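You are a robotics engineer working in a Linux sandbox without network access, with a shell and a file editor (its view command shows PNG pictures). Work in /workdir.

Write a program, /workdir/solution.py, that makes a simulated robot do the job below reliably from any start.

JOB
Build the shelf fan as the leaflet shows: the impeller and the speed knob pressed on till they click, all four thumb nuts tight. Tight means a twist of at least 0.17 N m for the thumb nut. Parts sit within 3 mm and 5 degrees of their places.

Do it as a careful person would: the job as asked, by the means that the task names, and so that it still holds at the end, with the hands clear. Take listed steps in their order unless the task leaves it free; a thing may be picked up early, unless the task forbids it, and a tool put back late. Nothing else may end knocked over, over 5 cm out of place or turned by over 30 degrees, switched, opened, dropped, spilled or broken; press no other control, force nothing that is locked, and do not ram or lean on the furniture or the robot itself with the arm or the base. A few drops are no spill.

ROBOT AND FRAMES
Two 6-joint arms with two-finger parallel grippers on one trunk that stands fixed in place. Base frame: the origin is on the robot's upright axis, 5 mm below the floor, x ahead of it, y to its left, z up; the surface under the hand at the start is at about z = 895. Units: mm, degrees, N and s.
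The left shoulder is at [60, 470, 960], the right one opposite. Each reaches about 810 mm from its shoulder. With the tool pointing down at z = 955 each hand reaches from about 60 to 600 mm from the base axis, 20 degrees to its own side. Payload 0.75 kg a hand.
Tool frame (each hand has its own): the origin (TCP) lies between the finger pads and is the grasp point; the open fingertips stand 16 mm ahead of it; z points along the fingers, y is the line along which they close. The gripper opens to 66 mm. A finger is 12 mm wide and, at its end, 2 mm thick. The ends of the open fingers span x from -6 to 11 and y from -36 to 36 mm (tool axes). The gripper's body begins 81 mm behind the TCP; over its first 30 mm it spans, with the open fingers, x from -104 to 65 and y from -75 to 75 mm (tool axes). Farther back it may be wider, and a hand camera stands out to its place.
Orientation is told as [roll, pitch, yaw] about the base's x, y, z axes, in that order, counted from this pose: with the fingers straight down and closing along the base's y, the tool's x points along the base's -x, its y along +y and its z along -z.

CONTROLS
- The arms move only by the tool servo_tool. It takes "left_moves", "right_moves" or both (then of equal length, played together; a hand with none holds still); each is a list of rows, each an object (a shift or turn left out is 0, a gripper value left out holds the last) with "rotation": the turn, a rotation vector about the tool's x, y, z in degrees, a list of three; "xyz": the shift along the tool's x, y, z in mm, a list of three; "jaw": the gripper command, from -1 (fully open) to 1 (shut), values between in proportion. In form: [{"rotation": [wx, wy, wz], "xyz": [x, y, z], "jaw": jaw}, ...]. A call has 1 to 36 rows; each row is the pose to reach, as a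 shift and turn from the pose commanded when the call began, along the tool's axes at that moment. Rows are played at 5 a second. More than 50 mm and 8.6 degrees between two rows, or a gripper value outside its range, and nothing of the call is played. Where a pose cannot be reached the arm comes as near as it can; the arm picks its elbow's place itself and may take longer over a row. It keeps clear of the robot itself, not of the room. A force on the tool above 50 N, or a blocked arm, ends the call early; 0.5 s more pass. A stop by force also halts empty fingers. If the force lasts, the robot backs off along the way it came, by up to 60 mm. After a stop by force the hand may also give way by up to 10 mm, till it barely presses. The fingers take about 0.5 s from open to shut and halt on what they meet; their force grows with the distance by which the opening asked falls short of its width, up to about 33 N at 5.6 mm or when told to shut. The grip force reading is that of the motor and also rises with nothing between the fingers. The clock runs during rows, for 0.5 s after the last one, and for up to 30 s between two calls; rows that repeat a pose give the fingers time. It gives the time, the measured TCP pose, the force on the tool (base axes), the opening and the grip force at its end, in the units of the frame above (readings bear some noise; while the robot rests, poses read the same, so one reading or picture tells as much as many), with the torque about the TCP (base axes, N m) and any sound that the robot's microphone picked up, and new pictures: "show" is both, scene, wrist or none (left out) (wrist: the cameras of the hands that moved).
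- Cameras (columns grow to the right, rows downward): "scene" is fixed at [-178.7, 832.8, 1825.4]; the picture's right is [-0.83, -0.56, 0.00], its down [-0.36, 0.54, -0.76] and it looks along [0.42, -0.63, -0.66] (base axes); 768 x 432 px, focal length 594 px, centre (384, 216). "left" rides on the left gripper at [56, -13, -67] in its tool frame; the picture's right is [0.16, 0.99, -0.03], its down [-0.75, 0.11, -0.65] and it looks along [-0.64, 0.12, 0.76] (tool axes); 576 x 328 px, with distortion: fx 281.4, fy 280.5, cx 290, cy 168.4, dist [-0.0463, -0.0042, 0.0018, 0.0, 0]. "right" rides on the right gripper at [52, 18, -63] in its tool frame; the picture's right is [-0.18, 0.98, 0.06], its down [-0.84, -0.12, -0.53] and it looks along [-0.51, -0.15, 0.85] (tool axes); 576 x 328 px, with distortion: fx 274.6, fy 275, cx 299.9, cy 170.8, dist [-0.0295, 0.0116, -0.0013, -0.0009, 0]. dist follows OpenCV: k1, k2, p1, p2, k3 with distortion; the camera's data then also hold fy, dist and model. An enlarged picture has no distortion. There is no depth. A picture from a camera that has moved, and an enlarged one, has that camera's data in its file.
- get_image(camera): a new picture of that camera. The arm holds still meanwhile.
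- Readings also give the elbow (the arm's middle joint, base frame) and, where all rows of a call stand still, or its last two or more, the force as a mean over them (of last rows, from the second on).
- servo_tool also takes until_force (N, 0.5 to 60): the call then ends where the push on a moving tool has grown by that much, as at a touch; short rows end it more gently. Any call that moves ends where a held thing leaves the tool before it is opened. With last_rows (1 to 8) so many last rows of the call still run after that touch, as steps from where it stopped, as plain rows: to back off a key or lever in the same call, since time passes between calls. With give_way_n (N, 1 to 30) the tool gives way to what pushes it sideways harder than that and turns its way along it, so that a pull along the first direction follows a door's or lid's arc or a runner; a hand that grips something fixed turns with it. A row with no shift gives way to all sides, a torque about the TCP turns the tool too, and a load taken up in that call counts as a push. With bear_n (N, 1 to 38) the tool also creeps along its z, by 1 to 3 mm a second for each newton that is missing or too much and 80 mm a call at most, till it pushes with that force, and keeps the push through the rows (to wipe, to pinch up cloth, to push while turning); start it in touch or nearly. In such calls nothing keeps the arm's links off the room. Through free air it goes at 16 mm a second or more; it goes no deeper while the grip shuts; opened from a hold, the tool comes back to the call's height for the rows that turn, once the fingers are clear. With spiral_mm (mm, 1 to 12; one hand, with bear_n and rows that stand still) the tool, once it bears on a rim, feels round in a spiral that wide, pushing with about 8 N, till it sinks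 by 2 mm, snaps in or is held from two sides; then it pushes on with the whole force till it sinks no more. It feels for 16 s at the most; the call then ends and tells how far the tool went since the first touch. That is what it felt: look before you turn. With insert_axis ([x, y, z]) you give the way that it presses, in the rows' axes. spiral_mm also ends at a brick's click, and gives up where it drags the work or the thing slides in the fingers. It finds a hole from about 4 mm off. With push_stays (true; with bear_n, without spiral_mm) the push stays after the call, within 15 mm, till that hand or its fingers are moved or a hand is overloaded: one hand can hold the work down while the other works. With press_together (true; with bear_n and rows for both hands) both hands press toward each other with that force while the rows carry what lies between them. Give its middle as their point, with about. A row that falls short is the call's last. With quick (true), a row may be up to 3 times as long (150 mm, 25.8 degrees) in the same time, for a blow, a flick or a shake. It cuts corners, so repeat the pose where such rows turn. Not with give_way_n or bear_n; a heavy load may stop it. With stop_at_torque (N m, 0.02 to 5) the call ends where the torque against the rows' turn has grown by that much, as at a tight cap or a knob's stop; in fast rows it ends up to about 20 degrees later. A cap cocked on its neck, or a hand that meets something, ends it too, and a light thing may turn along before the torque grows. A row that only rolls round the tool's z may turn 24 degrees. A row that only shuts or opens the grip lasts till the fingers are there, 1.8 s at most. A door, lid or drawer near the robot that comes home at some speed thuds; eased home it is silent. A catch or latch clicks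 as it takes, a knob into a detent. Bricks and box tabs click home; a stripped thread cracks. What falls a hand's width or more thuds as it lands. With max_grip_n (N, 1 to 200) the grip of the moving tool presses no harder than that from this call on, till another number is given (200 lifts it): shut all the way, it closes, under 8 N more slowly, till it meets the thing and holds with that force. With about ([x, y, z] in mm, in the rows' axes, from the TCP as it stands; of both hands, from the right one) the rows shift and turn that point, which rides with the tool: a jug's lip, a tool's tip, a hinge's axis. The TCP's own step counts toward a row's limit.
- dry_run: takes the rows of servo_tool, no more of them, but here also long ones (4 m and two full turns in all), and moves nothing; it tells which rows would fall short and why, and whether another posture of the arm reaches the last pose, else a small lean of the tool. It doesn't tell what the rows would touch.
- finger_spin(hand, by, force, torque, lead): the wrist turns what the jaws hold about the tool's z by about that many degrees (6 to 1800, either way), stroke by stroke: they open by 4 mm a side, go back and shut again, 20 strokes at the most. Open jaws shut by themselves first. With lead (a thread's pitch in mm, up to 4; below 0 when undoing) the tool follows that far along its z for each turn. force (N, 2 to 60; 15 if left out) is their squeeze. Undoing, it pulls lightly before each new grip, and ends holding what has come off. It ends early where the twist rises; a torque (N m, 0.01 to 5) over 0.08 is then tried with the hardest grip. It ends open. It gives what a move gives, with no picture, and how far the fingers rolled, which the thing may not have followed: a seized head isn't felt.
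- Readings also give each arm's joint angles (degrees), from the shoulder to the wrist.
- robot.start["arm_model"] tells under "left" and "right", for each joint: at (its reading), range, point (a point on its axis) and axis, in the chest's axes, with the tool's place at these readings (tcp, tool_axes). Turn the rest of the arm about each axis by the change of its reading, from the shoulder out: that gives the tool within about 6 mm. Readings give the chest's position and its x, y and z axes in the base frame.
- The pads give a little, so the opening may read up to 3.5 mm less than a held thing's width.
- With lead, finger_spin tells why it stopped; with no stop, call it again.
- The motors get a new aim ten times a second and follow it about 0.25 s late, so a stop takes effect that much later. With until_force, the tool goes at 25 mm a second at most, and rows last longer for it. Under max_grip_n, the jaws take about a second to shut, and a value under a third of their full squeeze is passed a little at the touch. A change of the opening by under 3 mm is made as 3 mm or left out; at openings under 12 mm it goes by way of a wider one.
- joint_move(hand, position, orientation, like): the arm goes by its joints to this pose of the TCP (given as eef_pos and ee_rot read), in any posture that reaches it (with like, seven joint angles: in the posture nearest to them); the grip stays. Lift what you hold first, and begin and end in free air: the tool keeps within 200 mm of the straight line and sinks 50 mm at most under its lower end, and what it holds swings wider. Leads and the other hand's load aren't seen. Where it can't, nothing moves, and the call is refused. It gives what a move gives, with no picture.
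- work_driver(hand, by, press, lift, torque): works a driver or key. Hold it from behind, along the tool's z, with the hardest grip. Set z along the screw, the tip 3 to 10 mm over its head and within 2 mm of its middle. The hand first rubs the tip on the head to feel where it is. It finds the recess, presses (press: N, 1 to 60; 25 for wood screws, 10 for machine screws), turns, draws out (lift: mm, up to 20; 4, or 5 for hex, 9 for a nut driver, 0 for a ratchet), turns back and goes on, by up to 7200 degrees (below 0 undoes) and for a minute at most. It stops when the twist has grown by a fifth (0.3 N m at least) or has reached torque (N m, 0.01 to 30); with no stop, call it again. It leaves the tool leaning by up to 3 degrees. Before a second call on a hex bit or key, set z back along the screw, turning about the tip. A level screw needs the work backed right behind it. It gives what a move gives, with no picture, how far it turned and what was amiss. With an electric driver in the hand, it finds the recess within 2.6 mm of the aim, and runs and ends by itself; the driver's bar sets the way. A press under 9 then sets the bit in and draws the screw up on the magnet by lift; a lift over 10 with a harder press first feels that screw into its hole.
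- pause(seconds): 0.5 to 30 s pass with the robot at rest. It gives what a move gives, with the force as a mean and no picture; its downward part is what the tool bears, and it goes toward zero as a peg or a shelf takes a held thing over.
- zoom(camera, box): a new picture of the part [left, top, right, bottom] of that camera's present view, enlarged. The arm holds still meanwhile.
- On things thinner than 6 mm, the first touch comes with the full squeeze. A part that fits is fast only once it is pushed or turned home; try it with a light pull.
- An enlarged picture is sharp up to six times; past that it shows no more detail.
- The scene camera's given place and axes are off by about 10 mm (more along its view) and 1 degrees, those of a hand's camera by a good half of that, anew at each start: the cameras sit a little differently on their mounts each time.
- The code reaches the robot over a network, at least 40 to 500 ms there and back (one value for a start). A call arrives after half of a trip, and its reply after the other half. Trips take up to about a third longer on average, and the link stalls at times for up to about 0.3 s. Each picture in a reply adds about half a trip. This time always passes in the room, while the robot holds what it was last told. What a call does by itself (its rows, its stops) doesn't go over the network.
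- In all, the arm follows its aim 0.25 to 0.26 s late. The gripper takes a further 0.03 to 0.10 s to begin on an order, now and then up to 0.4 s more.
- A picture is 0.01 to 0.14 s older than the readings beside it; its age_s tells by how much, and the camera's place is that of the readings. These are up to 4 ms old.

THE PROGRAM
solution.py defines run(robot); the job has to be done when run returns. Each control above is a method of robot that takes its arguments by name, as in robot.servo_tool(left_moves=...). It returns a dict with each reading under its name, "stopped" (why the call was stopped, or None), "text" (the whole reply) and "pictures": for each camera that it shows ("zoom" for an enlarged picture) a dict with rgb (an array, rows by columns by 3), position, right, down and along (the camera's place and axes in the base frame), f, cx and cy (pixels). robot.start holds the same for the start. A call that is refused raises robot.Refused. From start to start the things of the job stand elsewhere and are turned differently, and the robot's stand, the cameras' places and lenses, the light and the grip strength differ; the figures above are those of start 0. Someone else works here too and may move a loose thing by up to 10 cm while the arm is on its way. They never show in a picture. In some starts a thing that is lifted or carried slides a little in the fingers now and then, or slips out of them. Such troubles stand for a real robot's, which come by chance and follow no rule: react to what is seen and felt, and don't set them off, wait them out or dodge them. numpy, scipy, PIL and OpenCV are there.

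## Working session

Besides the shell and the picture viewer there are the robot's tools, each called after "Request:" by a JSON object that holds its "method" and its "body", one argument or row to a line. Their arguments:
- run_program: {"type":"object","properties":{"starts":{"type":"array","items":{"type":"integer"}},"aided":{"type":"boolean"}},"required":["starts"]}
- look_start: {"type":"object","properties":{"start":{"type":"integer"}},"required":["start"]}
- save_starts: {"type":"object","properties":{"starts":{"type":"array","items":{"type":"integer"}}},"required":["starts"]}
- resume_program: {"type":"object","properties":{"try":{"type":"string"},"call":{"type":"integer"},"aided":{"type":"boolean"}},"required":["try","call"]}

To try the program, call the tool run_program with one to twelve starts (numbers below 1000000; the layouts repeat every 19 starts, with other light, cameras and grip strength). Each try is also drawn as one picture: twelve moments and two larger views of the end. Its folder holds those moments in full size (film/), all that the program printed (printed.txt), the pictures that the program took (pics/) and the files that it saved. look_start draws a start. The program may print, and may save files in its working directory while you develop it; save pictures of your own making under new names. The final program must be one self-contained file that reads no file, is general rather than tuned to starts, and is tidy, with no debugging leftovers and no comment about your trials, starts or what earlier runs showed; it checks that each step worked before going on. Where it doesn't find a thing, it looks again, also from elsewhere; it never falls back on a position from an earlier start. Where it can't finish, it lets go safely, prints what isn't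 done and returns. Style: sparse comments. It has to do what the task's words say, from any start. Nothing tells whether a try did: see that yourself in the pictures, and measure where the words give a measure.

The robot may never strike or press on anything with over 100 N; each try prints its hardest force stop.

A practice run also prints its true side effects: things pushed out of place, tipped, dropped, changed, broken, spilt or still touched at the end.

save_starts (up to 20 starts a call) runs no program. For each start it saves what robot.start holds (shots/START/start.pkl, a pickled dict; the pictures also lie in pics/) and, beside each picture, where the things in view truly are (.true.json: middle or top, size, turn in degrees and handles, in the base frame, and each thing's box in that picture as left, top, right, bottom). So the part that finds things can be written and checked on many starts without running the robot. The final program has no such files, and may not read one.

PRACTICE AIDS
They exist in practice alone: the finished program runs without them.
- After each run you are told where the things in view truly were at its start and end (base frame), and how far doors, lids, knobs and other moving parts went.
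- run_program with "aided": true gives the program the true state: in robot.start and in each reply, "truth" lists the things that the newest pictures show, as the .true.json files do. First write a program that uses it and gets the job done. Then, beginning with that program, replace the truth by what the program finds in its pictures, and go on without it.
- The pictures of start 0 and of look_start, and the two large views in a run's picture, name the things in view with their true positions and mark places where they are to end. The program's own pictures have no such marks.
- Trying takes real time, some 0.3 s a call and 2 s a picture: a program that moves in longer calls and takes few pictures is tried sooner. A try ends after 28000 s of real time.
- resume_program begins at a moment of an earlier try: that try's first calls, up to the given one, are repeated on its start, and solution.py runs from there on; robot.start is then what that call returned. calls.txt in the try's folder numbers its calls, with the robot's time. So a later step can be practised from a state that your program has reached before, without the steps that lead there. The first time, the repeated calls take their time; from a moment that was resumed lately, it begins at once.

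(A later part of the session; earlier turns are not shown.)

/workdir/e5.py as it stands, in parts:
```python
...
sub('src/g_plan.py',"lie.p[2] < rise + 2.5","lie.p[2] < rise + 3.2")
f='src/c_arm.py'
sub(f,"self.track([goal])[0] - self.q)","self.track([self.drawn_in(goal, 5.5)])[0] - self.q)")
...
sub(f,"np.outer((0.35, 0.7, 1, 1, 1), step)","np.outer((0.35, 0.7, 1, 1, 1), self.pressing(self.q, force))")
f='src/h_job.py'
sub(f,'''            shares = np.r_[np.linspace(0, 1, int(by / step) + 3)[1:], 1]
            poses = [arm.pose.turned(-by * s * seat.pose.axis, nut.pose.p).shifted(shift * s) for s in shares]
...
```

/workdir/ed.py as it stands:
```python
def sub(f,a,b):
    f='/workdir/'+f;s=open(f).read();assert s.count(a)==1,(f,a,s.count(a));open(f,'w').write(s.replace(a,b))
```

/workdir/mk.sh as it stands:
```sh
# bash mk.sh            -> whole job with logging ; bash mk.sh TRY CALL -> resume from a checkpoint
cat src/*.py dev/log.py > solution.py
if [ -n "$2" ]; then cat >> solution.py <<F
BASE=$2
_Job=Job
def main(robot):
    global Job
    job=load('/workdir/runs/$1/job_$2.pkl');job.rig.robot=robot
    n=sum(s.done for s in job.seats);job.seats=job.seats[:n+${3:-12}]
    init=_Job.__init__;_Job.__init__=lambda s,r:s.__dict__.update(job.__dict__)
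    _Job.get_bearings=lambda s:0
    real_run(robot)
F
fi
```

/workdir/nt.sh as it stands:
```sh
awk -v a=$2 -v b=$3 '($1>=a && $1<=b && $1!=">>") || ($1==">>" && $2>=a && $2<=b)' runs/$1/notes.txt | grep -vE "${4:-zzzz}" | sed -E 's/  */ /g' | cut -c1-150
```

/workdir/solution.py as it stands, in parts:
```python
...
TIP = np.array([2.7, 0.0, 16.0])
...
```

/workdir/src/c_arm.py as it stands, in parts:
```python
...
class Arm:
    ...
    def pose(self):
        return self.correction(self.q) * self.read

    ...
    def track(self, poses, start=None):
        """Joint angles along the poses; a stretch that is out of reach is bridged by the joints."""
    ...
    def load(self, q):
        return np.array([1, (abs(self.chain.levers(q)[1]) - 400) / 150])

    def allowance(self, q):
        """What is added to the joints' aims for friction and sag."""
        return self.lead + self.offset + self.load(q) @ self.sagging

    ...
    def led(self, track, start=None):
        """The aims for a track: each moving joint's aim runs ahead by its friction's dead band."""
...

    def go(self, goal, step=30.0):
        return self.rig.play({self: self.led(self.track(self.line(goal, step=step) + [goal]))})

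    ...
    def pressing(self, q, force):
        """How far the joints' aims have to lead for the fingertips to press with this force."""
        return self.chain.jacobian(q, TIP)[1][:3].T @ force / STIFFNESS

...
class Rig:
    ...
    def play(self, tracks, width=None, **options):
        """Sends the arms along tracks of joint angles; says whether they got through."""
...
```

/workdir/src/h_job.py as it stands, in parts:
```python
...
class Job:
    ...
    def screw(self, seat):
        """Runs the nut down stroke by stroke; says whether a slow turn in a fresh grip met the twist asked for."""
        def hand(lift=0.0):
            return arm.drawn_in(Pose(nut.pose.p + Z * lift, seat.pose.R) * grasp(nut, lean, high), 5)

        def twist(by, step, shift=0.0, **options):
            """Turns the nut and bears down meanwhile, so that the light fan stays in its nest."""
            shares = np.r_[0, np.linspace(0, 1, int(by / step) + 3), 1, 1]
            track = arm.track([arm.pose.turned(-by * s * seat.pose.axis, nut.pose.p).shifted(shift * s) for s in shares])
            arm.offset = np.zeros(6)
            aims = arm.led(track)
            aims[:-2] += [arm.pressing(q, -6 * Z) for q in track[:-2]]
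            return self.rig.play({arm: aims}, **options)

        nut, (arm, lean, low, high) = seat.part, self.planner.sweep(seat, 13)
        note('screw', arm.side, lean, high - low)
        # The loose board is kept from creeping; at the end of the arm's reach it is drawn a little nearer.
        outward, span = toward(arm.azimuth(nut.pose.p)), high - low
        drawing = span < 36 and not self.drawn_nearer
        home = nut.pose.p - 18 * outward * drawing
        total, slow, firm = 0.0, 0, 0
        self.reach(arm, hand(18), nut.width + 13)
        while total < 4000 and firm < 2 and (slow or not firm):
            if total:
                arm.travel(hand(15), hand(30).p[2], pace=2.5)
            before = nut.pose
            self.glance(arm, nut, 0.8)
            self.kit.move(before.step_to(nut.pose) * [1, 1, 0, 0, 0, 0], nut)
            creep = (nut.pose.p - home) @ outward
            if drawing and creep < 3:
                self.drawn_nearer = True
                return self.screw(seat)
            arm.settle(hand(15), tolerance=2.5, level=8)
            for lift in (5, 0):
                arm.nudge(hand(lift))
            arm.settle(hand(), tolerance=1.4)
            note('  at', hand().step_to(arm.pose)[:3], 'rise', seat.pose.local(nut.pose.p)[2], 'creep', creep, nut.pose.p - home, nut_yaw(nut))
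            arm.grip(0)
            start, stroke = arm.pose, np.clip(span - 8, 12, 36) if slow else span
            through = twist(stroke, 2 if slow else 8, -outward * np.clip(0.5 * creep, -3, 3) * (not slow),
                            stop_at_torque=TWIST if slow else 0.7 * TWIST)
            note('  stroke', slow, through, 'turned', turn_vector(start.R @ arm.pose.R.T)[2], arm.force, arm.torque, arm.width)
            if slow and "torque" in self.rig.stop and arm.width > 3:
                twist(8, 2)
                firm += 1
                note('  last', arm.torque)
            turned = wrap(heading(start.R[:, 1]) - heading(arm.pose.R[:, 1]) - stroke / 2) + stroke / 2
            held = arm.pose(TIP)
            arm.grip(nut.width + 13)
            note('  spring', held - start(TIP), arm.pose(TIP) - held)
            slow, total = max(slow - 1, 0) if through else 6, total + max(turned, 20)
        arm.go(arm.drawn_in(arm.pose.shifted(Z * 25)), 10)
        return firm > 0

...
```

```bash
cd /workdir && bash nt.sh 029_start100 34 135 "refit|  by|settle|group|plate by|seated" | cut -c1-120 | head -48; python - <<'E'
import pickle
s,L=pickle.load(open('/workdir/runs/029_start100/log.pkl','rb'))
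print([(i+1,r['stopped'][:17] if 'row' in r['stopped'] else [l for l in r['text'].split('\n') if 'stopped' in l][0][11:17],len([v for kk,v in k.items() if kk.endswith('moves')][0])) for i,(n,k,r) in enumerate(L) if r.get('stopped')])
E
```

```text
 34 710 screw left 49 70.0
 35 715 arrive left [ 1.61 -2.11 0.91] 1.43 [-0.01 -0.64 1.23 -0.07 -0.03 0.73]
 38 718 at [-0.15 -0.53 1.59] rise 5.0 creep -0.06 [-0.12 -0.06 0.26] 150.0
 40 723 stroke 0 True turned 70.08 [-9.6 5.3 -3.5] [ 0.19 -0.17 0.05] 22.9
 41 724 spring [-0.51 -1.46 -0.18] [ 0.62 -0.4 2.03]
 42 728 arrive left [-1.62 -4.85 -2.28] 1.45 [-0.23 -0.56 0.8 -0.71 0.04 1.4 ]
 46 732 at [-0.31 -1.12 -1.05] rise 4.87 creep 0.97 [ 0.48 -0.98 0.14] 81.0
 48 737 stroke 0 True turned 70.38 [-7.6 4.3 -0.7] [ 0.05 -0.13 0.04] 22.7
 49 738 spring [-1.19 -1.08 -0.22] [ 1.95 -1.76 6.68]
 50 742 arrive left [-1.95 -3.43 -0.25] 1.45 [-0.15 -0.13 0.4 -0.83 -0.02 1.42]
 54 746 at [-0.11 -0.29 -0.56] rise 4.68 creep 1.16 [ 0.34 -1.47 -0.05] 7.0
 56 748 stroke 0 False turned -0.24 [ 2.2 -4.5 5. ] [0.01 0.23 0.01] 22.7
 57 749 spring [0.14 0.05 0.12] [ 0.18 -1.29 -2.54]
 58 752 arrive left [-2.01 -0.32 -0.36] 1.44 [ 0.02 1.18 -2.25 -0.26 1.23 0.24]
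 65 760 at [ 0.6 -0.57 1.08] rise 4.65 creep 1.23 [ 0.39 -1.51 -0.09] 7.0
 67 769 stroke 6 False turned 36.49 [ 5.9 -4.1 -0.8] [0.14 0.13 0.02] 22.7
 68 772 last [ 0.2 -0.01 0.05]
 69 773 spring [-6.09 2.36 0.09] [ 2.63 -1.14 3. ]
 70 776 arrive left [-3.4 -0.82 -2.47] 1.44 [-0.19 0.8 -1.78 -0.11 0.53 0.12]
 75 782 at [-0.23 -1.41 2.24] rise 4.54 creep -4.47 [-4.33 1.69 -0.19] -37.0
 77 785 stroke 6 False turned 5.61 [-1.9 4.5 -3.1] [-0.06 -0.03 -0.1 ] 22.9
 78 788 last [-0.08 -0.31 -0.03]
 79 789 spring [-1.6 0.47 1.17] [ 0.31 1.1 10.67]
 81 793 arrive left [-0.54 2.36 1.25] 1.02 [ 0.1 1.22 -2.09 0.09 1.52 -0.65]
 84 798 arrive left [-1.14 0.42 1.06] 0.99 [ 0.08 0.5 -0.77 -0.34 0.37 -0.24]
 87 805 arrive left [-2.03 -0.8 -2.18] 1.14 [-0.36 -0.32 0.16 0.49 -0.49 -0.31]
 89 805 TROUBLE the thumb nut is not home
 90 810 arrive left [-2.42 1.05 0.19] 1.03 [-0.1 0.61 -0.99 0.05 0.24 -0.48]
 92 810 screw left 49 80.0
 93 815 arrive left [-0.89 1.01 -4.02] 1.39 [-0.03 0.11 -0.85 0.2 0.1 -0.6 ]
 97 821 at [ 0.73 -0.65 1.03] rise 4.74 creep 0.06 [-0.15 -0.3 0.24] -51.0
 99 826 stroke 0 True turned 80.0 [ 0.9 -1.1 -3. ] [ 0.14 0.1 -0.06] 22.7
 100 827 spring [-1.74 -1.86 0.07] [ 1.11 -0.75 1.16]
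 101 831 arrive left [-2.65 -5.04 -9.16] 1.46 [-0.39 -1.33 1.2 -0.46 -0.49 0.88]
 112 846 at [ 1.56 -3.31 2.82] rise 4.24 creep 0.47 [ 0.15 -0.57 -0.26] -130.0
 114 853 stroke 0 True turned 79.1 [-7.6 3.8 -0.7] [0. 0.01 0.1 ] 22.4
 115 854 spring [-4.55 -1.29 0.15] [ 0.18 -1.99 5.14]
 116 857 arrive left [-2.72 -4.2 -2.45] 1.45 [-0.3 -0.33 0.39 -0.57 -0.09 0.77]
 121 864 at [ 0.22 -1.08 1.88] rise 4.15 creep 0.03 [-0.35 -0.5 -0.35] 149.0
 123 866 stroke 0 False turned 2.32 [-2.3 4.3 0.3] [-0.04 0.11 -0.12] 22.9
 124 868 spring [-0.46 0.6 0.36] [-0.12 1.62 0.16]
 125 870 arrive left [-2.72 -3.42 -0.04] 1.45 [-0.39 -0.79 1.64 -0.24 -1.01 0.59]
[(56, 'stopped in row 3 ', 14), (67, 'stopped in row 24', 24), (77, 'stopped in row 6 ', 24), (123, 'stopped in row 4 ', 16), (208, 'stopped in row 4 ', 16), (215, 'stopped in row 3 ', 24), (232, 'stopped in row 3 ', 24), (254, 'stopped in row 3 ', 16), (265, 'stopped in row 4 ', 24), (303, 'stopped in row 6 ', 24), (357, 'stopped in row 3 ', 16), (376, 'stopped in row 6 ', 24), (480, 'stopped in row 3 ', 16), (491, 'stopped in row 11', 24), (537, 'stopped in row 5 ', 24)]
```

```bash
cd /workdir && cat > e6.py <<'E'
from ed import sub
sub('src/c_arm.py','''    def go(self, goal''','''    def relax(self):
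        """Puts each joint's aim in the middle of its dead band, so that the hand stays when it lets go."""
        self.lead, self.offset = np.zeros((2, 6))
        self.rig.play({self: [self.q + self.allowance(self.q)]})

    def go(self, goal''')
f='src/h_job.py'
sub(f,"np.r_[0, np.linspace(0, 1, int(by / step) + 3), 1, 1]","np.r_[np.linspace(0, 1, int(by / step) + 3)[1:], 1]")
sub(f,'''            aims = arm.led(track)
            aims[:-2] += [arm.pressing(q, -6 * Z) for q in track[:-2]]
            return self.rig.play({arm: aims}, **options)
''','''            aims = arm.led(track) + [arm.pressing(q, -5 * Z) for q in track]
            return self.rig.play({arm: [aims[0] - track[0] + arm.q]}) and self.rig.play({arm: aims}, quick=True, **options)
''')
sub(f,"2 if slow else 8,","2 if slow else 10,")
sub(f,"while total < 4000 and firm < 2 and (slow or not firm):","while firm < 3 and total < 3200:")
sub(f,'''            if slow and "torque" in self.rig.stop and arm.width > 3:
                twist(8, 2)
                firm += 1
''','''            met = slow and "torque" in self.rig.stop and arm.width > 3
            if met:
                twist(8, 2)
''')
sub(f,'''            held = arm.pose(TIP)
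''','''            held = arm.pose(TIP)
            arm.relax()
''')
sub(f,'''            slow, total = max(slow - 1, 0) if through else 6, total + max(turned, 20)
''','''            total += max(turned, 40 if slow else 20)
            slow, firm = max(slow - 1, 0) if through else 4, firm + 1 if met else max(firm - 1, 0)
''')
sub(f,"says whether a slow turn in a fresh grip met","says whether slow turns in fresh grips met")
E
python e6.py; bash mk.sh && echo "LIMIT=4500" >> solution.py && python -c "import solution" && sed -n '/def screw/,/return firm/p' src/h_job.py | grep -v note; python -c "print([(s,s%19) for s in (100,113,114,115,116,117,118,123,124,125,126,127)])"
```

```text
    def screw(self, seat):
        """Runs the nut down stroke by stroke; says whether slow turns in fresh grips met the twist asked for."""
        def hand(lift=0.0):
            return arm.drawn_in(Pose(nut.pose.p + Z * lift, seat.pose.R) * grasp(nut, lean, high), 5)

        def twist(by, step, shift=0.0, **options):
            """Turns the nut and bears down meanwhile, so that the light fan stays in its nest."""
            shares = np.r_[np.linspace(0, 1, int(by / step) + 3)[1:], 1]
            track = arm.track([arm.pose.turned(-by * s * seat.pose.axis, nut.pose.p).shifted(shift * s) for s in shares])
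            arm.offset = np.zeros(6)
            aims = arm.led(track) + [arm.pressing(q, -5 * Z) for q in track]
            return self.rig.play({arm: [aims[0] - track[0] + arm.q]}) and self.rig.play({arm: aims}, quick=True, **options)

        nut, (arm, lean, low, high) = seat.part, self.planner.sweep(seat, 13)
        # The loose board is kept from creeping; at the end of the arm's reach it is drawn a little nearer.
        outward, span = toward(arm.azimuth(nut.pose.p)), high - low
        drawing = span < 36 and not self.drawn_nearer
        home = nut.pose.p - 18 * outward * drawing
        total, slow, firm = 0.0, 0, 0
        self.reach(arm, hand(18), nut.width + 13)
        while firm < 3 and total < 3200:
            if total:
                arm.travel(hand(15), hand(30).p[2], pace=2.5)
            before = nut.pose
            self.glance(arm, nut, 0.8)
            self.kit.move(before.step_to(nut.pose) * [1, 1, 0, 0, 0, 0], nut)
            creep = (nut.pose.p - home) @ outward
            if drawing and creep < 3:
                self.drawn_nearer = True
                return self.screw(seat)
            arm.settle(hand(15), tolerance=2.5, level=8)
            for lift in (5, 0):
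                arm.nudge(hand(lift))
            arm.settle(hand(), tolerance=1.4)
            arm.grip(0)
            start, stroke = arm.pose, np.clip(span - 8, 12, 36) if slow else span
            through = twist(stroke, 2 if slow else 10, -outward * np.clip(0.5 * creep, -3, 3) * (not slow),
                            stop_at_torque=TWIST if slow else 0.7 * TWIST)
            met = slow and "torque" in self.rig.stop and arm.width > 3
            if met:
                twist(8, 2)
            turned = wrap(heading(start.R[:, 1]) - heading(arm.pose.R[:, 1]) - stroke / 2) + stroke / 2
            held = arm.pose(TIP)
            arm.relax()
            arm.grip(nut.width + 13)
            total += max(turned, 40 if slow else 20)
            slow, firm = max(slow - 1, 0) if through else 4, firm + 1 if met else max(firm - 1, 0)
        arm.go(arm.drawn_in(arm.pose.shifted(Z * 25)), 10)
        return firm > 0
[(100, 5), (113, 18), (114, 0), (115, 1), (116, 2), (117, 3), (118, 4), (123, 9), (124, 10), (125, 11), (126, 12), (127, 13)]
```

```bash
cd /workdir && python - <<'E'
from ed import sub
sub('src/h_job.py',"            slow, firm = max(slow - 1, 0) if through else 4, firm + 1 if met else max(firm - 1, 0)\n","            slow = max(slow - 1, int(total > 2600)) if through else 4\n            firm = firm + 1 if met else max(firm - 1, 0)\n")
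E
bash mk.sh && echo "LIMIT=4500" >> solution.py && python -c "import solution"
```

```text
(no output)
```

Request:
{"method": "run_program", "body": {
  "starts": [100,113,114,115,116,117,123,124,125,126],
  "aided": true
}}

```text
start 100: the program ran to its end; ended at 3506 s after 2123 calls; force stops 0; side effects: none; picture: runs/030_start100/film.png
truly, at the start (base frame, mm): fan frame middle [603.0, 164.0, 917.0], turned 75.0 degrees; finger guard middle [526.0, -245.0, 907.0], turned 89.0 degrees; spacer middle [590.0, 261.0, 904.0], turned 19.0 degrees; spacer middle [530.0, 359.0, 897.0], turned -14.0 degrees; spacer middle [403.0, 278.0, 899.0], turned -92.0 degrees; spacer middle [618.0, 316.0, 904.0], turned -100.0 degrees; fan impeller middle [475.0, 184.0, 913.0], turned 123.0 degrees; thumb nut middle [408.0, -208.0, 906.0], turned -71.0 degrees; thumb nut middle [382.0, -130.0, 906.0], turned 126.0 degrees; thumb nut middle [385.0, -239.0, 906.0], turned 169.0 degrees; thumb nut middle [569.0, -390.0, 906.0], turned 93.0 degrees; speed knob middle [480.0, -350.0, 907.0], turned 172.0 degrees; shelf fan kit board middle [522.0, -27.0, 897.0], turned -96.0 degrees; wall plate middle [556.0, -30.0, 931.0], turned -96.0 degrees
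truly, at the end (base frame, mm): fan frame middle [559.0, 0.0, 934.0], turned 91.0 degrees; finger guard middle [557.0, 0.0, 961.0], turned -179.0 degrees; spacer middle [609.0, 52.0, 912.0], turned 34.0 degrees; spacer middle [611.0, -50.0, 912.0], turned -67.0 degrees; spacer middle [508.0, 50.0, 908.0], turned -113.0 degrees; fan impeller middle [558.0, 0.0, 936.0], turned 93.0 degrees; thumb nut middle [507.0, 50.0, 961.0], turned -153.0 degrees; thumb nut middle [608.0, 51.0, 965.0], turned 57.0 degrees; thumb nut middle [508.0, -51.0, 961.0], turned 78.0 degrees; thumb nut middle [609.0, -50.0, 965.0], turned -61.0 degrees; speed knob middle [560.0, -104.0, 936.0], turned 180.0 degrees
truly, parts that move: misting bottle trigger turns from 0 (shut) to 20 (open) degrees: -0 at the start, -0 to -0 on the way, -0 at the end
Trying again: the spacer sits badly in the fingers.
Trying again: the thumb nut is not where it was.
Trying again: the thumb nut is not where it was.
Trying again: the thumb nut is not where it was.
Trying again: the thumb nut is not where it was.
Trying again: the thumb nut sits badly in the fingers.
Trying again: the speed knob is not where it was.
Trying again: the speed knob does not go onto its seat.
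Trying again: the speed knob does not go onto its seat.
The fan is built.

start 113: the program crashed; ended at 4502 s after 1995 calls; force stops 0; side effects: the hand isn't clear of fn knob; picture: runs/030_start113/film.png
truly, at the start (base frame, mm): fan frame middle [594.0, 157.0, 921.0], turned 98.0 degrees; finger guard middle [555.0, -229.0, 911.0], turned 107.0 degrees; spacer middle [413.0, 290.0, 909.0], turned -162.0 degrees; spacer middle [473.0, 287.0, 909.0], turned -108.0 degrees; spacer middle [667.0, 187.0, 901.0], turned 79.0 degrees; spacer middle [665.0, 383.0, 901.0], turned 114.0 degrees; fan impeller middle [452.0, 153.0, 917.0], turned -26.0 degrees; thumb nut middle [372.0, -177.0, 910.0], turned 161.0 degrees; thumb nut middle [454.0, -155.0, 910.0], turned 17.0 degrees; thumb nut middle [456.0, -244.0, 910.0], turned -134.0 degrees; thumb nut middle [521.0, -376.0, 910.0], turned 134.0 degrees; speed knob middle [639.0, -307.0, 904.0], turned -155.0 degrees; shelf fan kit board middle [510.0, -27.0, 902.0], turned -94.0 degrees; seed cloth middle [541.0, 676.0, 904.0], its own corners [[406.0, 801.0, 893.0], [391.0, 593.0, 898.0], [680.0, 566.0, 897.0], [691.0, 745.0, 900.0]], 59% lying open; wall plate middle [543.0, -29.0, 934.0], turned -94.0 degrees
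truly, at the end (base frame, mm): fan frame middle [541.0, 2.0, 935.0], turned 176.0 degrees; finger guard middle [541.0, 2.0, 961.0], turned 86.0 degrees; spacer middle [586.0, -51.0, 912.0], turned 163.0 degrees; spacer middle [495.0, 54.0, 912.0], turned -127.0 degrees; spacer middle [488.0, -44.0, 912.0], turned 29.0 degrees; spacer middle [593.0, 47.0, 912.0], turned 64.0 degrees; fan impeller middle [541.0, 2.0, 937.0], turned -1.0 degrees; thumb nut middle [593.0, 47.0, 963.0], turned 150.0 degrees; thumb nut middle [586.0, -51.0, 963.0], turned 23.0 degrees; thumb nut middle [488.0, -44.0, 963.0], turned -178.0 degrees; thumb nut middle [495.0, 54.0, 963.0], turned 146.0 degrees; speed knob middle [639.0, -307.0, 904.0], turned -155.0 degrees; wall plate middle [538.0, -31.0, 934.0], turned -94.0 degrees; shelf fan kit board middle [506.0, -28.0, 902.0], turned -94.0 degrees; fan leaflet middle [826.0, -33.0, 1028.0], turned -97.0 degrees
truly, parts that move: misting bottle trigger turns from 0 (shut) to 20 (open) degrees: -0 at the start, -0 to -0 on the way, -0 at the end
Trying again: the spacer is not where it was.
Trying again: the spacer is not where it was.
Trying again: the spacer is not where it was.
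dev time limit

start 114: the program ran to its end; ended at 2889 s after 1420 calls; force stops 0; side effects: none; picture: runs/030_start114/film.png
truly, at the start (base frame, mm): fan frame middle [362.0, 34.0, 920.0], turned 171.0 degrees; finger guard middle [559.0, -202.0, 911.0], turned -25.0 degrees; spacer middle [497.0, 309.0, 908.0], turned -65.0 degrees; spacer middle [463.0, 355.0, 908.0], turned -67.0 degrees; spacer middle [623.0, 274.0, 904.0], turned 123.0 degrees; spacer middle [360.0, 378.0, 908.0], turned 135.0 degrees; fan impeller middle [420.0, 208.0, 916.0], turned 80.0 degrees; thumb nut middle [393.0, -197.0, 910.0], turned -109.0 degrees; thumb nut middle [417.0, -105.0, 910.0], turned -45.0 degrees; thumb nut middle [329.0, -139.0, 902.0], turned -83.0 degrees; thumb nut middle [400.0, -284.0, 910.0], turned 51.0 degrees; speed knob middle [512.0, -302.0, 911.0], turned 86.0 degrees; shelf fan kit board middle [477.0, 35.0, 901.0], turned -92.0 degrees; wall plate middle [510.0, 35.0, 933.0], turned -92.0 degrees
truly, at the end (base frame, mm): fan frame middle [508.0, 67.0, 934.0], turned 178.0 degrees; finger guard middle [508.0, 67.0, 960.0], turned -1.0 degrees; spacer middle [458.0, 19.0, 911.0], turned 85.0 degrees; spacer middle [556.0, 16.0, 911.0], turned 133.0 degrees; fan impeller middle [508.0, 67.0, 936.0], turned 80.0 degrees; thumb nut middle [461.0, 117.0, 962.0], turned -133.0 degrees; thumb nut middle [559.0, 114.0, 962.0], turned -71.0 degrees; thumb nut middle [556.0, 16.0, 962.0], turned -139.0 degrees; thumb nut middle [458.0, 19.0, 962.0], turned 10.0 degrees; speed knob middle [506.0, -34.0, 936.0], turned 114.0 degrees; misting bottle middle [643.0, 594.0, 1009.0], turned 168.0 degrees; seed cloth middle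 [477.0, 739.0, 903.0], its own corners [[338.0, 857.0, 893.0], [331.0, 650.0, 897.0], [621.0, 635.0, 896.0], [625.0, 814.0, 899.0]], 59% lying open
truly, parts that move: misting bottle trigger turns from 0 (shut) to 20 (open) degrees: -0 at the start, -0 to -0 on the way, -0 at the end
Trying again: the spacer is not where it was.
The fan is built.

start 115: the program ran to its end; ended at 2295 s after 1407 calls; force stops 0; side effects: none; picture: runs/030_start115/film.png
truly, at the start (base frame, mm): fan frame middle [469.0, 222.0, 909.0], turned -79.0 degrees; finger guard middle [457.0, -156.0, 899.0], turned -16.0 degrees; spacer middle [289.0, 319.0, 896.0], turned 148.0 degrees; spacer middle [485.0, 366.0, 896.0], turned -30.0 degrees; spacer middle [492.0, 334.0, 896.0], turned -110.0 degrees; spacer middle [316.0, 445.0, 888.0], turned 162.0 degrees; fan impeller middle [331.0, 238.0, 905.0], turned -134.0 degrees; thumb nut middle [362.0, -171.0, 897.0], turned -37.0 degrees; thumb nut middle [334.0, -123.0, 897.0], turned 85.0 degrees; thumb nut middle [382.0, -239.0, 897.0], turned 145.0 degrees; thumb nut middle [293.0, -244.0, 897.0], turned -13.0 degrees; speed knob middle [528.0, -310.0, 899.0], turned -177.0 degrees; shelf fan kit board middle [415.0, 37.0, 889.0], turned -87.0 degrees; wall plate middle [449.0, 38.0, 922.0], turned -87.0 degrees; fan leaflet middle [686.0, 92.0, 1015.0], turned -91.0 degrees; misting bottle trigger middle [567.0, 603.0, 1067.0], turned to -0.0 degrees (shut 0.0, open 20.0)
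truly, at the end (base frame, mm): fan frame middle [446.0, 74.0, 923.0], turned -88.0 degrees; finger guard middle [446.0, 74.0, 950.0], turned 2.0 degrees; spacer middle [499.0, 25.0, 899.0], turned 135.0 degrees; spacer middle [393.0, 122.0, 899.0], turned -60.0 degrees; spacer middle [397.0, 21.0, 899.0], turned -136.0 degrees; fan impeller middle [446.0, 74.0, 925.0], turned -132.0 degrees; thumb nut middle [494.0, 127.0, 953.0], turned -110.0 degrees; thumb nut middle [500.0, 25.0, 953.0], turned -21.0 degrees; thumb nut middle [398.0, 20.0, 953.0], turned 24.0 degrees; thumb nut middle [392.0, 122.0, 953.0], turned -103.0 degrees; speed knob middle [451.0, -31.0, 925.0], turned -140.0 degrees; misting bottle middle [537.0, 607.0, 997.0], turned 173.0 degrees; shelf fan kit board middle [414.0, 38.0, 889.0], turned -87.0 degrees
truly, parts that move: misting bottle trigger turns from 0 (shut) to 20 (open) degrees: -0 at the start, -0 to -0 on the way, -0 at the end
Trying again: the spacer is not where it was.
Trying again: the right arm was stopped on its way.
The fan is built.

start 116: the program ran to its end; ended at 3661 s after 2062 calls; force stops 0; side effects: none; picture: runs/030_start116/film.png
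truly, at the start (base frame, mm): fan frame middle [531.0, 107.0, 925.0], turned 97.0 degrees; finger guard middle [485.0, -273.0, 915.0], turned 79.0 degrees; spacer middle [519.0, 188.0, 912.0], turned 60.0 degrees; spacer middle [564.0, 241.0, 912.0], turned -148.0 degrees; spacer middle [328.0, 279.0, 904.0], turned 161.0 degrees; spacer middle [529.0, 258.0, 912.0], turned -74.0 degrees; fan impeller middle [387.0, 108.0, 921.0], turned -105.0 degrees; thumb nut middle [347.0, -310.0, 913.0], turned -65.0 degrees; thumb nut middle [375.0, -275.0, 913.0], turned 29.0 degrees; thumb nut middle [339.0, -269.0, 913.0], turned 12.0 degrees; thumb nut middle [533.0, -435.0, 913.0], turned 20.0 degrees; speed knob middle [373.0, -404.0, 915.0], turned -117.0 degrees; shelf fan kit board middle [440.0, -89.0, 905.0], turned -96.0 degrees; wall plate middle [474.0, -92.0, 938.0], turned -96.0 degrees
truly, at the end (base frame, mm): fan frame middle [474.0, -64.0, 939.0], turned 84.0 degrees; finger guard middle [474.0, -64.0, 966.0], turned 84.0 degrees; spacer middle [418.0, -109.0, 915.0], turned 53.0 degrees; spacer middle [530.0, -18.0, 915.0], turned -170.0 degrees; spacer middle [519.0, -119.0, 915.0], turned 111.0 degrees; spacer middle [429.0, -7.0, 915.0], turned -76.0 degrees; fan impeller middle [474.0, -64.0, 941.0], turned -122.0 degrees; thumb nut middle [418.0, -109.0, 969.0], turned 42.0 degrees; thumb nut middle [428.0, -8.0, 969.0], turned -68.0 degrees; thumb nut middle [520.0, -119.0, 969.0], turned -104.0 degrees; thumb nut middle [530.0, -18.0, 969.0], turned -78.0 degrees; speed knob middle [463.0, -168.0, 941.0], turned -94.0 degrees; seed cloth middle [490.0, 613.0, 907.0], its own corners [[359.0, 741.0, 896.0], [338.0, 534.0, 901.0], [627.0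, 498.0, 899.0], [643.0, 677.0, 903.0]], 59% lying open; wall plate middle [471.0, -97.0, 938.0], turned -96.0 degrees; misting bottle middle [645.0, 457.0, 1013.0], turned 164.0 degrees; shelf fan kit board middle [437.0, -93.0, 905.0], turned -96.0 degrees
truly, parts that move: misting bottle trigger turns from 0 (shut) to 20 (open) degrees: -0 at the start, -0 to -0 on the way, -0 at the end
Trying again: the thumb nut is not where it was.
The fan is built.

start 117: the program ran to its end; ended at 3122 s after 1871 calls; force stops 0; side effects: none; picture: runs/030_start117/film.png
truly, at the start (base frame, mm): fan frame middle [517.0, 151.0, 924.0], turned 94.0 degrees; finger guard middle [540.0, -212.0, 914.0], turned -94.0 degrees; spacer middle [570.0, 251.0, 911.0], turned 153.0 degrees; spacer middle [565.0, 304.0, 911.0], turned -82.0 degrees; spacer middle [428.0, 277.0, 911.0], turned 132.0 degrees; spacer middle [473.0, 385.0, 904.0], turned -54.0 degrees; fan impeller middle [396.0, 137.0, 920.0], turned 59.0 degrees; thumb nut middle [393.0, -187.0, 913.0], turned 153.0 degrees; thumb nut middle [418.0, -348.0, 913.0], turned -83.0 degrees; thumb nut middle [399.0, -214.0, 913.0], turned 103.0 degrees; thumb nut middle [474.0, -338.0, 913.0], turned 76.0 degrees; speed knob middle [442.0, -195.0, 914.0], turned 23.0 degrees; seed cloth middle [392.0, 668.0, 906.0], its own corners [[238.0, 766.0, 895.0], [260.0, 560.0, 900.0], [550.0, 585.0, 899.0], [528.0, 763.0, 902.0]], 59% lying open; shelf fan kit board middle [490.0, -28.0, 904.0], turned -84.0 degrees; wall plate middle [523.0, -25.0, 937.0], turned -84.0 degrees; misting bottle middle [576.0, 548.0, 1012.0], turned 176.0 degrees
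truly, at the end (base frame, mm): fan frame middle [516.0, 9.0, 938.0], turned 96.0 degrees; finger guard middle [516.0, 9.0, 964.0], turned -84.0 degrees; spacer middle [571.0, -35.0, 914.0], turned 117.0 degrees; spacer middle [472.0, -47.0, 914.0], turned 154.0 degrees; fan impeller middle [516.0, 9.0, 940.0], turned 80.0 degrees; thumb nut middle [560.0, 63.0, 967.0], turned -1.0 degrees; thumb nut middle [472.0, -47.0, 967.0], turned 151.0 degrees; thumb nut middle [571.0, -36.0, 967.0], turned -82.0 degrees; thumb nut middle [461.0, 53.0, 967.0], turned -67.0 degrees; speed knob middle [527.0, -93.0, 940.0], turned 33.0 degrees; seed cloth middle [392.0, 668.0, 906.0], its own corners [[238.0, 766.0, 895.0], [260.0, 560.0, 900.0], [550.0, 585.0, 899.0], [528.0, 763.0, 902.0]], 59% lying open; misting bottle middle [576.0, 548.0, 1012.0], turned 176.0 degrees; misting bottle trigger middle [606.0, 546.0, 1082.0], turned to -0.0 degrees (shut 0.0, open 20.0)
truly, parts that move: misting bottle trigger turns from 0 (shut) to 20 (open) degrees: -0 at the start, -0 to -0 on the way, -0 at the end
Trying again: the thumb nut is not where it was.
A thumb nut is home, but the pads slipped before its twist could be measured.
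The fan is built.

start 123: the program ran to its end; ended at 2897 s after 1669 calls; force stops 0; side effects: none; picture: runs/030_start123/film.png
truly, at the start (base frame, mm): fan frame middle [558.0, 106.0, 913.0], turned 90.0 degrees; finger guard middle [590.0, -266.0, 904.0], turned 83.0 degrees; spacer middle [592.0, 221.0, 901.0], turned 164.0 degrees; spacer middle [374.0, 322.0, 894.0], turned 128.0 degrees; spacer middle [569.0, 196.0, 901.0], turned 56.0 degrees; spacer middle [418.0, 295.0, 894.0], turned -132.0 degrees; fan impeller middle [423.0, 69.0, 910.0], turned 16.0 degrees; thumb nut middle [650.0, -394.0, 903.0], turned -5.0 degrees; thumb nut middle [386.0, -337.0, 896.0], turned -104.0 degrees; thumb nut middle [502.0, -330.0, 903.0], turned -167.0 degrees; thumb nut middle [579.0, -422.0, 903.0], turned 50.0 degrees; speed knob middle [432.0, -271.0, 904.0], turned 47.0 degrees; shelf fan kit board middle [508.0, -84.0, 894.0], turned -85.0 degrees; wall plate middle [540.0, -81.0, 927.0], turned -85.0 degrees
truly, at the end (base frame, mm): fan frame middle [531.0, -52.0, 927.0], turned 95.0 degrees; finger guard middle [531.0, -52.0, 953.0], turned 95.0 degrees; spacer middle [577.0, 1.0, 904.0], turned 177.0 degrees; spacer middle [585.0, -98.0, 904.0], turned 87.0 degrees; spacer middle [487.0, -105.0, 904.0], turned 15.0 degrees; spacer middle [479.0, -7.0, 904.0], turned -126.0 degrees; fan impeller middle [532.0, -52.0, 929.0], turned 6.0 degrees; thumb nut middle [585.0, -97.0, 956.0], turned -150.0 degrees; thumb nut middle [479.0, -7.0, 956.0], turned -38.0 degrees; thumb nut middle [487.0, -105.0, 956.0], turned 32.0 degrees; thumb nut middle [577.0, 1.0, 956.0], turned 179.0 degrees; speed knob middle [540.0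, -153.0, 929.0], turned 49.0 degrees; seed cloth middle [429.0, 615.0, 896.0], its own corners [[277.0, 717.0, 886.0], [294.0, 510.0, 890.0], [584.0, 527.0, 889.0], [568.0, 706.0, 892.0]], 59% lying open; misting bottle middle [610.0, 490.0, 1002.0], turned 175.0 degrees; misting bottle trigger middle [640.0, 487.0, 1072.0], turned to -0.0 degrees (shut 0.0, open 20.0); wall plate middle [535.0, -85.0, 927.0], turned -85.0 degrees
truly, parts that move: misting bottle trigger turns from 0 (shut) to 20 (open) degrees: -0 at the start, -0 to -0 on the way, -0 at the end
The fan is built.

start 124: the program ran to its end; ended at 3187 s after 1615 calls; force stops 0; side effects: none; picture: runs/030_start124/film.png
truly, at the start (base frame, mm): fan frame middle [459.0, 46.0, 919.0], turned 152.0 degrees; finger guard middle [566.0, -372.0, 908.0], turned 64.0 degrees; spacer middle [541.0, 99.0, 906.0], turned 59.0 degrees; spacer middle [538.0, 228.0, 898.0], turned -6.0 degrees; spacer middle [604.0, 100.0, 906.0], turned 99.0 degrees; spacer middle [425.0, 244.0, 898.0], turned 51.0 degrees; fan impeller middle [597.0, 1.0, 915.0], turned -126.0 degrees; thumb nut middle [471.0, -333.0, 907.0], turned 118.0 degrees; thumb nut middle [365.0, -399.0, 907.0], turned -90.0 degrees; thumb nut middle [431.0, -365.0, 907.0], turned 4.0 degrees; thumb nut middle [480.0, -458.0, 907.0], turned -1.0 degrees; speed knob middle [476.0, -423.0, 909.0], turned 70.0 degrees; shelf fan kit board middle [512.0, -178.0, 898.0], turned -94.0 degrees; wall plate middle [546.0, -181.0, 932.0], turned -94.0 degrees
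truly, at the end (base frame, mm): fan frame middle [537.0, -149.0, 937.0], turned 89.0 degrees; finger guard middle [536.0, -150.0, 964.0], turned 89.0 degrees; spacer middle [484.0, -199.0, 911.0], turned 57.0 degrees; spacer middle [587.0, -202.0, 911.0], turned -106.0 degrees; spacer middle [486.0, -96.0, 914.0], turned 66.0 degrees; spacer middle [589.0, -98.0, 914.0], turned 4.0 degrees; fan impeller middle [537.0, -149.0, 939.0], turned -142.0 degrees; thumb nut middle [589.0, -100.0, 968.0], turned 91.0 degrees; thumb nut middle [487.0, -98.0, 968.0], turned -126.0 degrees; thumb nut middle [587.0, -203.0, 965.0], turned -60.0 degrees; thumb nut middle [484.0, -200.0, 965.0], turned 2.0 degrees; speed knob middle [535.0, -255.0, 936.0], turned 84.0 degrees; seed cloth middle [536.0, 524.0, 900.0], its own corners [[401.0, 648.0, 890.0], [387.0, 440.0, 894.0], [677.0, 415.0, 893.0], [687.0, 594.0, 896.0]], 59% lying open; wall plate middle [536.0, -184.0, 935.0], turned -91.0 degrees; shelf fan kit board middle [505.0, -182.0, 898.0], turned -93.0 degrees; misting bottle middle [697.0, 374.0, 1006.0], turned 166.0 degrees
Trying again: the spacer is not where it was.
The fan is built.

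start 125: the program ran to its end; ended at 3324 s after 1968 calls; force stops 0; side effects: none; picture: runs/030_start125/film.png
truly, at the start (base frame, mm): fan frame middle [565.0, 154.0, 918.0], turned -83.0 degrees; finger guard middle [557.0, -248.0, 908.0], turned 105.0 degrees; spacer middle [384.0, 227.0, 905.0], turned -176.0 degrees; spacer middle [529.0, 335.0, 898.0], turned 96.0 degrees; spacer middle [366.0, 302.0, 905.0], turned -68.0 degrees; spacer middle [514.0, 268.0, 905.0], turned 22.0 degrees; fan impeller middle [434.0, 130.0, 914.0], turned -75.0 degrees; thumb nut middle [432.0, -221.0, 907.0], turned -47.0 degrees; thumb nut middle [365.0, -361.0, 900.0], turned 50.0 degrees; thumb nut middle [393.0, -237.0, 907.0], turned -35.0 degrees; thumb nut middle [458.0, -432.0, 899.0], turned -67.0 degrees; speed knob middle [635.0, -370.0, 908.0], turned -12.0 degrees; shelf fan kit board middle [501.0, -46.0, 898.0], turned -89.0 degrees; wall plate middle [535.0, -45.0, 931.0], turned -89.0 degrees
truly, at the end (base frame, mm): fan frame middle [531.0, -12.0, 932.0], turned -89.0 degrees; finger guard middle [531.0, -12.0, 959.0], turned 91.0 degrees; spacer middle [480.0, 37.0, 908.0], turned 168.0 degrees; spacer middle [583.0, -62.0, 908.0], turned -117.0 degrees; spacer middle [581.0, 39.0, 908.0], turned -19.0 degrees; fan impeller middle [531.0, -12.0, 934.0], turned -104.0 degrees; thumb nut middle [583.0, -62.0, 961.0], turned -45.0 degrees; thumb nut middle [482.0, -64.0, 961.0], turned 78.0 degrees; thumb nut middle [581.0, 39.0, 961.0], turned -53.0 degrees; thumb nut middle [480.0, 37.0, 961.0], turned -65.0 degrees; speed knob middle [534.0, -116.0, 934.0], turned 22.0 degrees; seed cloth middle [466.0, 657.0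, 900.0], its own corners [[321.0, 768.0, 889.0], [325.0, 560.0, 894.0], [615.0, 560.0, 893.0], [610.0, 739.0, 896.0]], 59% lying open; misting bottle middle [639.0, 521.0, 1006.0], turned 171.0 degrees; misting bottle trigger middle [668.0, 516.0, 1076.0], turned to -0.0 degrees (shut 0.0, open 20.0)
truly, parts that move: misting bottle trigger turns from 0 (shut) to 20 (open) degrees: -0 at the start, -0 to -0 on the way, -0 at the end
The fan is built.

start 126: the program ran to its end; ended at 3244 s after 1528 calls; force stops 0; side effects: none; picture: runs/030_start126/film.png
truly, at the start (base frame, mm): fan frame middle [478.0, 219.0, 919.0], turned 106.0 degrees; finger guard middle [521.0, -185.0, 910.0], turned -149.0 degrees; spacer middle [443.0, 303.0, 907.0], turned 89.0 degrees; spacer middle [276.0, 422.0, 900.0], turned -144.0 degrees; spacer middle [340.0, 337.0, 907.0], turned -135.0 degrees; spacer middle [286.0, 377.0, 907.0], turned 129.0 degrees; fan impeller middle [344.0, 236.0, 916.0], turned 1.0 degrees; thumb nut middle [338.0, -141.0, 909.0], turned 2.0 degrees; thumb nut middle [311.0, -312.0, 909.0], turned -16.0 degrees; thumb nut middle [398.0, -153.0, 909.0], turned 0.0 degrees; thumb nut middle [543.0, -319.0, 902.0], turned -94.0 degrees; speed knob middle [304.0, -172.0, 910.0], turned -63.0 degrees; shelf fan kit board middle [418.0, 38.0, 900.0], turned -88.0 degrees; wall plate middle [450.0, 39.0, 933.0], turned -88.0 degrees; misting bottle middle [545.0, 606.0, 1009.0], turned 172.0 degrees
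truly, at the end (base frame, mm): fan frame middle [442.0, 74.0, 933.0], turned 93.0 degrees; finger guard middle [442.0, 74.0, 959.0], turned -87.0 degrees; spacer middle [396.0, 23.0, 910.0], turned -164.0 degrees; fan impeller middle [442.0, 74.0, 935.0], turned -11.0 degrees; thumb nut middle [494.0, 27.0, 961.0], turned 106.0 degrees; thumb nut middle [396.0, 23.0, 962.0], turned 90.0 degrees; thumb nut middle [489.0, 125.0, 962.0], turned 111.0 degrees; thumb nut middle [661.0, -278.0, 905.0], turned 24.0 degrees; speed knob middle [301.0, -172.0, 910.0], turned -62.0 degrees; misting bottle middle [545.0, 606.0, 1009.0], turned 172.0 degrees; seed cloth middle [371.0, 739.0, 902.0], its own corners [[224.0, 848.0, 892.0], [231.0, 641.0, 896.0], [522.0, 645.0, 895.0], [513.0, 824.0, 899.0]], 59% lying open; shelf fan kit board middle [412.0, 39.0, 900.0], turned -87.0 degrees
truly, parts that move: misting bottle trigger turns from 0 (shut) to 20 (open) degrees: -0 at the start, -0 to -0 on the way, -0 at the end
Trying again: the impeller is not where it was.
Trying again: the right arm was stopped on its way.
Trying again: the left arm can't reach [393.  23. 981.].
Trying again: the right arm was stopped on its way.
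Stopped: a thumb nut was not found.
Not fitted: thumb nut, speed knob.
```

```bash
cd /workdir; python sc.py 030 | cut -c1-150
```

```text
## runs/030_start100
397 l 49 70 f*26FS nut [71 69 69 55] sum 1866 tq [0.07, -0.33, -0.2] [0.24] creep -2..2 rise 1.1
740 l 46 80 f*0FSSS nut [6 2 1] sum 9 tq [-0.33, -0.44, -0.24] [0.28, 0.19, 0.3] creep -4..0 rise 1.6
849 r 49 70 f*26FSSS nut [69 49 19  5] sum 1889 tq [-0.44, -0.32, -0.47] [0.24, 0.32, 0.28] creep -5..0 rise 0.4
1294 l 37 130 f*14FSSS nut [132  48  11   9] sum 1896 tq [-0.06, -0.49, 0.04] [0.33, 0.42, 0.55] creep -7..1 rise 1.5
1581 r 34 120 f*15FSSS nut [119  81   8   6] sum 1887 tq [-0.34, -0.38, -0.26] [0.3, 0.49, 0.63] creep -4..1 rise 1.0
## runs/030_start113
786 l 49 80 f*1FssssfffffffffffffffffffFSSS nut [81 41  9  5] sum 1832 tq [-0.22, -0.18, -0.31] [0.32, 0.36, 0.27] creep -1..2 rise 0.9
1156 r 49 90 f*18FssssFSSS nut [31 29  4  3] sum 1833 tq [-0.11, -0.21, -0.3] [0.3, 0.22, 0.19] creep -4..0 rise 0.8
1522 l 30 120 f*15FSSS nut [119  23   7   4] sum 1842 tq [-0.33, -0.31, -0.37] [0.28, 0.38, 0.38] creep -2..-0 rise 1.6
1759 r 30 120 f*15FSSS nut [120  48   4   4] sum 1851 tq [-0.39, -0.38, -0.29] [0.21, 0.29, 0.35] creep -1..1 rise 1.4
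## runs/030_start114
383 l 34 120 f*15FSSS nut [120  49   2   2] sum 1855 tq [-0.09, -0.15, -0.27] [0.31, 0.27, 0.21] creep -2..0 rise 0.8
628 l 46 90 f*21FSSS nut [91 58 10  1] sum 1853 tq [-0.17, -0.27, -0.17] [0.22, 0.2, 0.17] creep -1..0 rise 1.4
970 l 0 220 f*8FSSS nut [219  85  11   4] sum 1849 tq [-0.23, -0.21, -0.08] [0.34, 0.39, 0.32] creep 1..2 rise 1.1
1145 l 26 120 f*15FSSS nut [120  44   3   2] sum 1853 tq [-0.34, -0.26, -0.21] [0.39, 0.31, 0.28] creep -1..0 rise 1.7
## runs/030_start115
360 l 34 110 f*17FSsSSsSS nut [1 1 1 1] sum 1923 tq [0.25, -0.11, -0.12] [0.26, 0.03, 0.03, 0.22, 0.25] creep -0..1 rise 1.0
734 l 0 220 f*8FSSS nut [220 157   4   4] sum 1920 tq [-0.07, -0.17, -0.14] [0.36, 0.38, 0.36] creep -1..0 rise 2.3
928 l 6 170 f*11FSSS nut [167  63  21   0] sum 1939 tq [-0.04, -0.18, -0.2] [0.37, 0.29, 0.23] creep 1..2 rise 1.9
1206 l 0 220 f*8FSSS nut [219 171   3   3] sum 1919 tq [-0.24, -0.19, -0.13] [0.27, 0.27, 0.37] creep 1..2 rise 2.3
## runs/030_start116
471 r 43 100 f*1FssssfffffffffffffffffffffffFSSS nut [102  57   8   7] sum 2656 tq [-0.16, -0.38, -0.27] [0.24, 0.31, 0.28] creep -2..2 rise 1.8
956 r 17 140 f*1 nut [] sum 0 tq [0.08] [] creep 0..0 rise 7.6
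1032 r 17 130 f*20FSSS nut [130  37  11   1] sum 2646 tq [-0.05, -0.32, -0.35] [0.32, 0.29, 0.28] creep -1..1 rise 2.0
1401 r 17 110 f*24sSSS nut [108  35  18   0] sum 2643 tq [-0.15, -0.19, -0.25] [0.32, 0.19, 0.32] creep -1..2 rise 2.3
1826 r 0 220 f*12SSS nut [218 219  29   6] sum 2650 tq [-0.2, -0.31, -0.38] [0.31, 0.39, 0.41] creep 0..1 rise 1.9
## runs/030_start117
344 r 46 90 f*2FssssfffffffffffffffffFSSS nut [89 63  4 16] sum 1955 tq [-0.2, -0.23, -0.11] [0.2, 0.15, 0.14] creep -1..2 rise 1.1
730 l 43 100 f*20FssSssssFsssssssssssssssssss nut [1 1 0 1] sum 1982 tq [0.06, 0.26, 0.24] [] creep -3..0 rise 1.1
1304 r 22 120 f*16FSSS nut [119  29   2   1] sum 1947 tq [-0.18, -0.19, -0.22] [0.2, 0.28, 0.23] creep -1..1 rise 1.4
1586 l 17 120 f*16FSSS nut [120  32   3   0] sum 1948 tq [-0.19, -0.02, 0.05] [0.11, 0.28, 0.3] creep -2..0 rise 1.3
## runs/030_start123
414 r 43 100 f*19FSSS nut [98 68 10  4] sum 1976 tq [-0.34, -0.38, -0.28] [0.27, 0.54, 0.3] creep -6..0 rise 1.0
708 r 49 70 f*28FSSS nut [70 18  8  8] sum 1977 tq [-0.33, -0.34, -0.45] [0.25, 0.46, 0.57] creep -1..1 rise 0.5
1127 r 6 150 f*13FSSS nut [150  19  11   6] sum 1976 tq [-0.26, -0.37, -0.4] [0.33, 0.4, 0.35] creep 1..2 rise 1.1
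1378 r 34 110 f*17FSSS nut [108 108  12   8] sum 1968 tq [-0.15, -0.21, -0.24] [0.3, 0.34, 0.58] creep -0..0 rise 0.8
## runs/030_start124
460 r 46 100 f*22FSSS nut [98 17  8  3] sum 2230 tq [-0.35, -0.39, -0.34] [0.29, 0.28, 0.31] creep -6..1 rise 1.4
784 r 22 120 f*18FSSS nut [118  78  11   4] sum 2236 tq [-0.13, -0.34, -0.35] [0.31, 0.35, 0.33] creep -1..0 rise 1.8
1085 r 12 130 f*17FSSS nut [128  89  11   7] sum 2219 tq [-0.02, -0.33, -0.35] [0.26, 0.34, 0.42] creep -3..0 rise 5.9
1397 r 0 220 f*10FSSS nut [220  20   7   8] sum 2226 tq [-0.28, -0.38, -0.3] [0.35, 0.45, 0.48] creep -4..-0 rise 0.0
## runs/030_start125
382 r 49 100 f*23FSSsSsssSsssSssssssssS nut [1 1 0 1] sum 2196 tq [0.19, 0.25, -0.13] [0.03, 0.12, 0.0, 0.16] creep -3..1 rise 0.8
972 l 46 80 f*29FSSS nut [5 0 1 0] sum 2179 tq [-0.2, -0.08, -0.11] [0.23, 0.3, 0.14] creep -2..0 rise 1.3
1392 r 17 120 f*17FSSS nut [120 118  13   1] sum 2172 tq [-0.11, -0.12, -0.09] [0.29, 0.25, 0.26] creep -1..1 rise 1.2
1684 l 30 120 f*17FsSSS nut [117   6   1   1] sum 2173 tq [-0.11, -0.02, -0.13] [0.23, 0.2, 0.17] creep -2..-0 rise 2.2
## runs/030_start126
395 l 37 120 f*17FSSS nut [120  41   2   0] sum 2073 tq [-0.18, -0.41, -0.06] [0.26, 0.32, 0.26] creep -4..1 rise 0.8
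707 l 0 220 f*9FSSS nut [218  87  10   9] sum 2079 tq [-0.11, -0.18, -0.31] [0.19, 0.38, 0.38] creep 0..2 rise 1.3
917 l 6 190 f*0Fssssffffff nut [188 188 191 189] sum 1336 tq [0.09, 0.1, 0.05] [] creep 0..5 rise 3.8
1089 l 6 170 f*4FSSS nut [170  41  15   4] sum 736 tq [-0.04, -0.09, -0.31] [0.33, 0.39, 0.26] creep 1..2 rise 2.2
```

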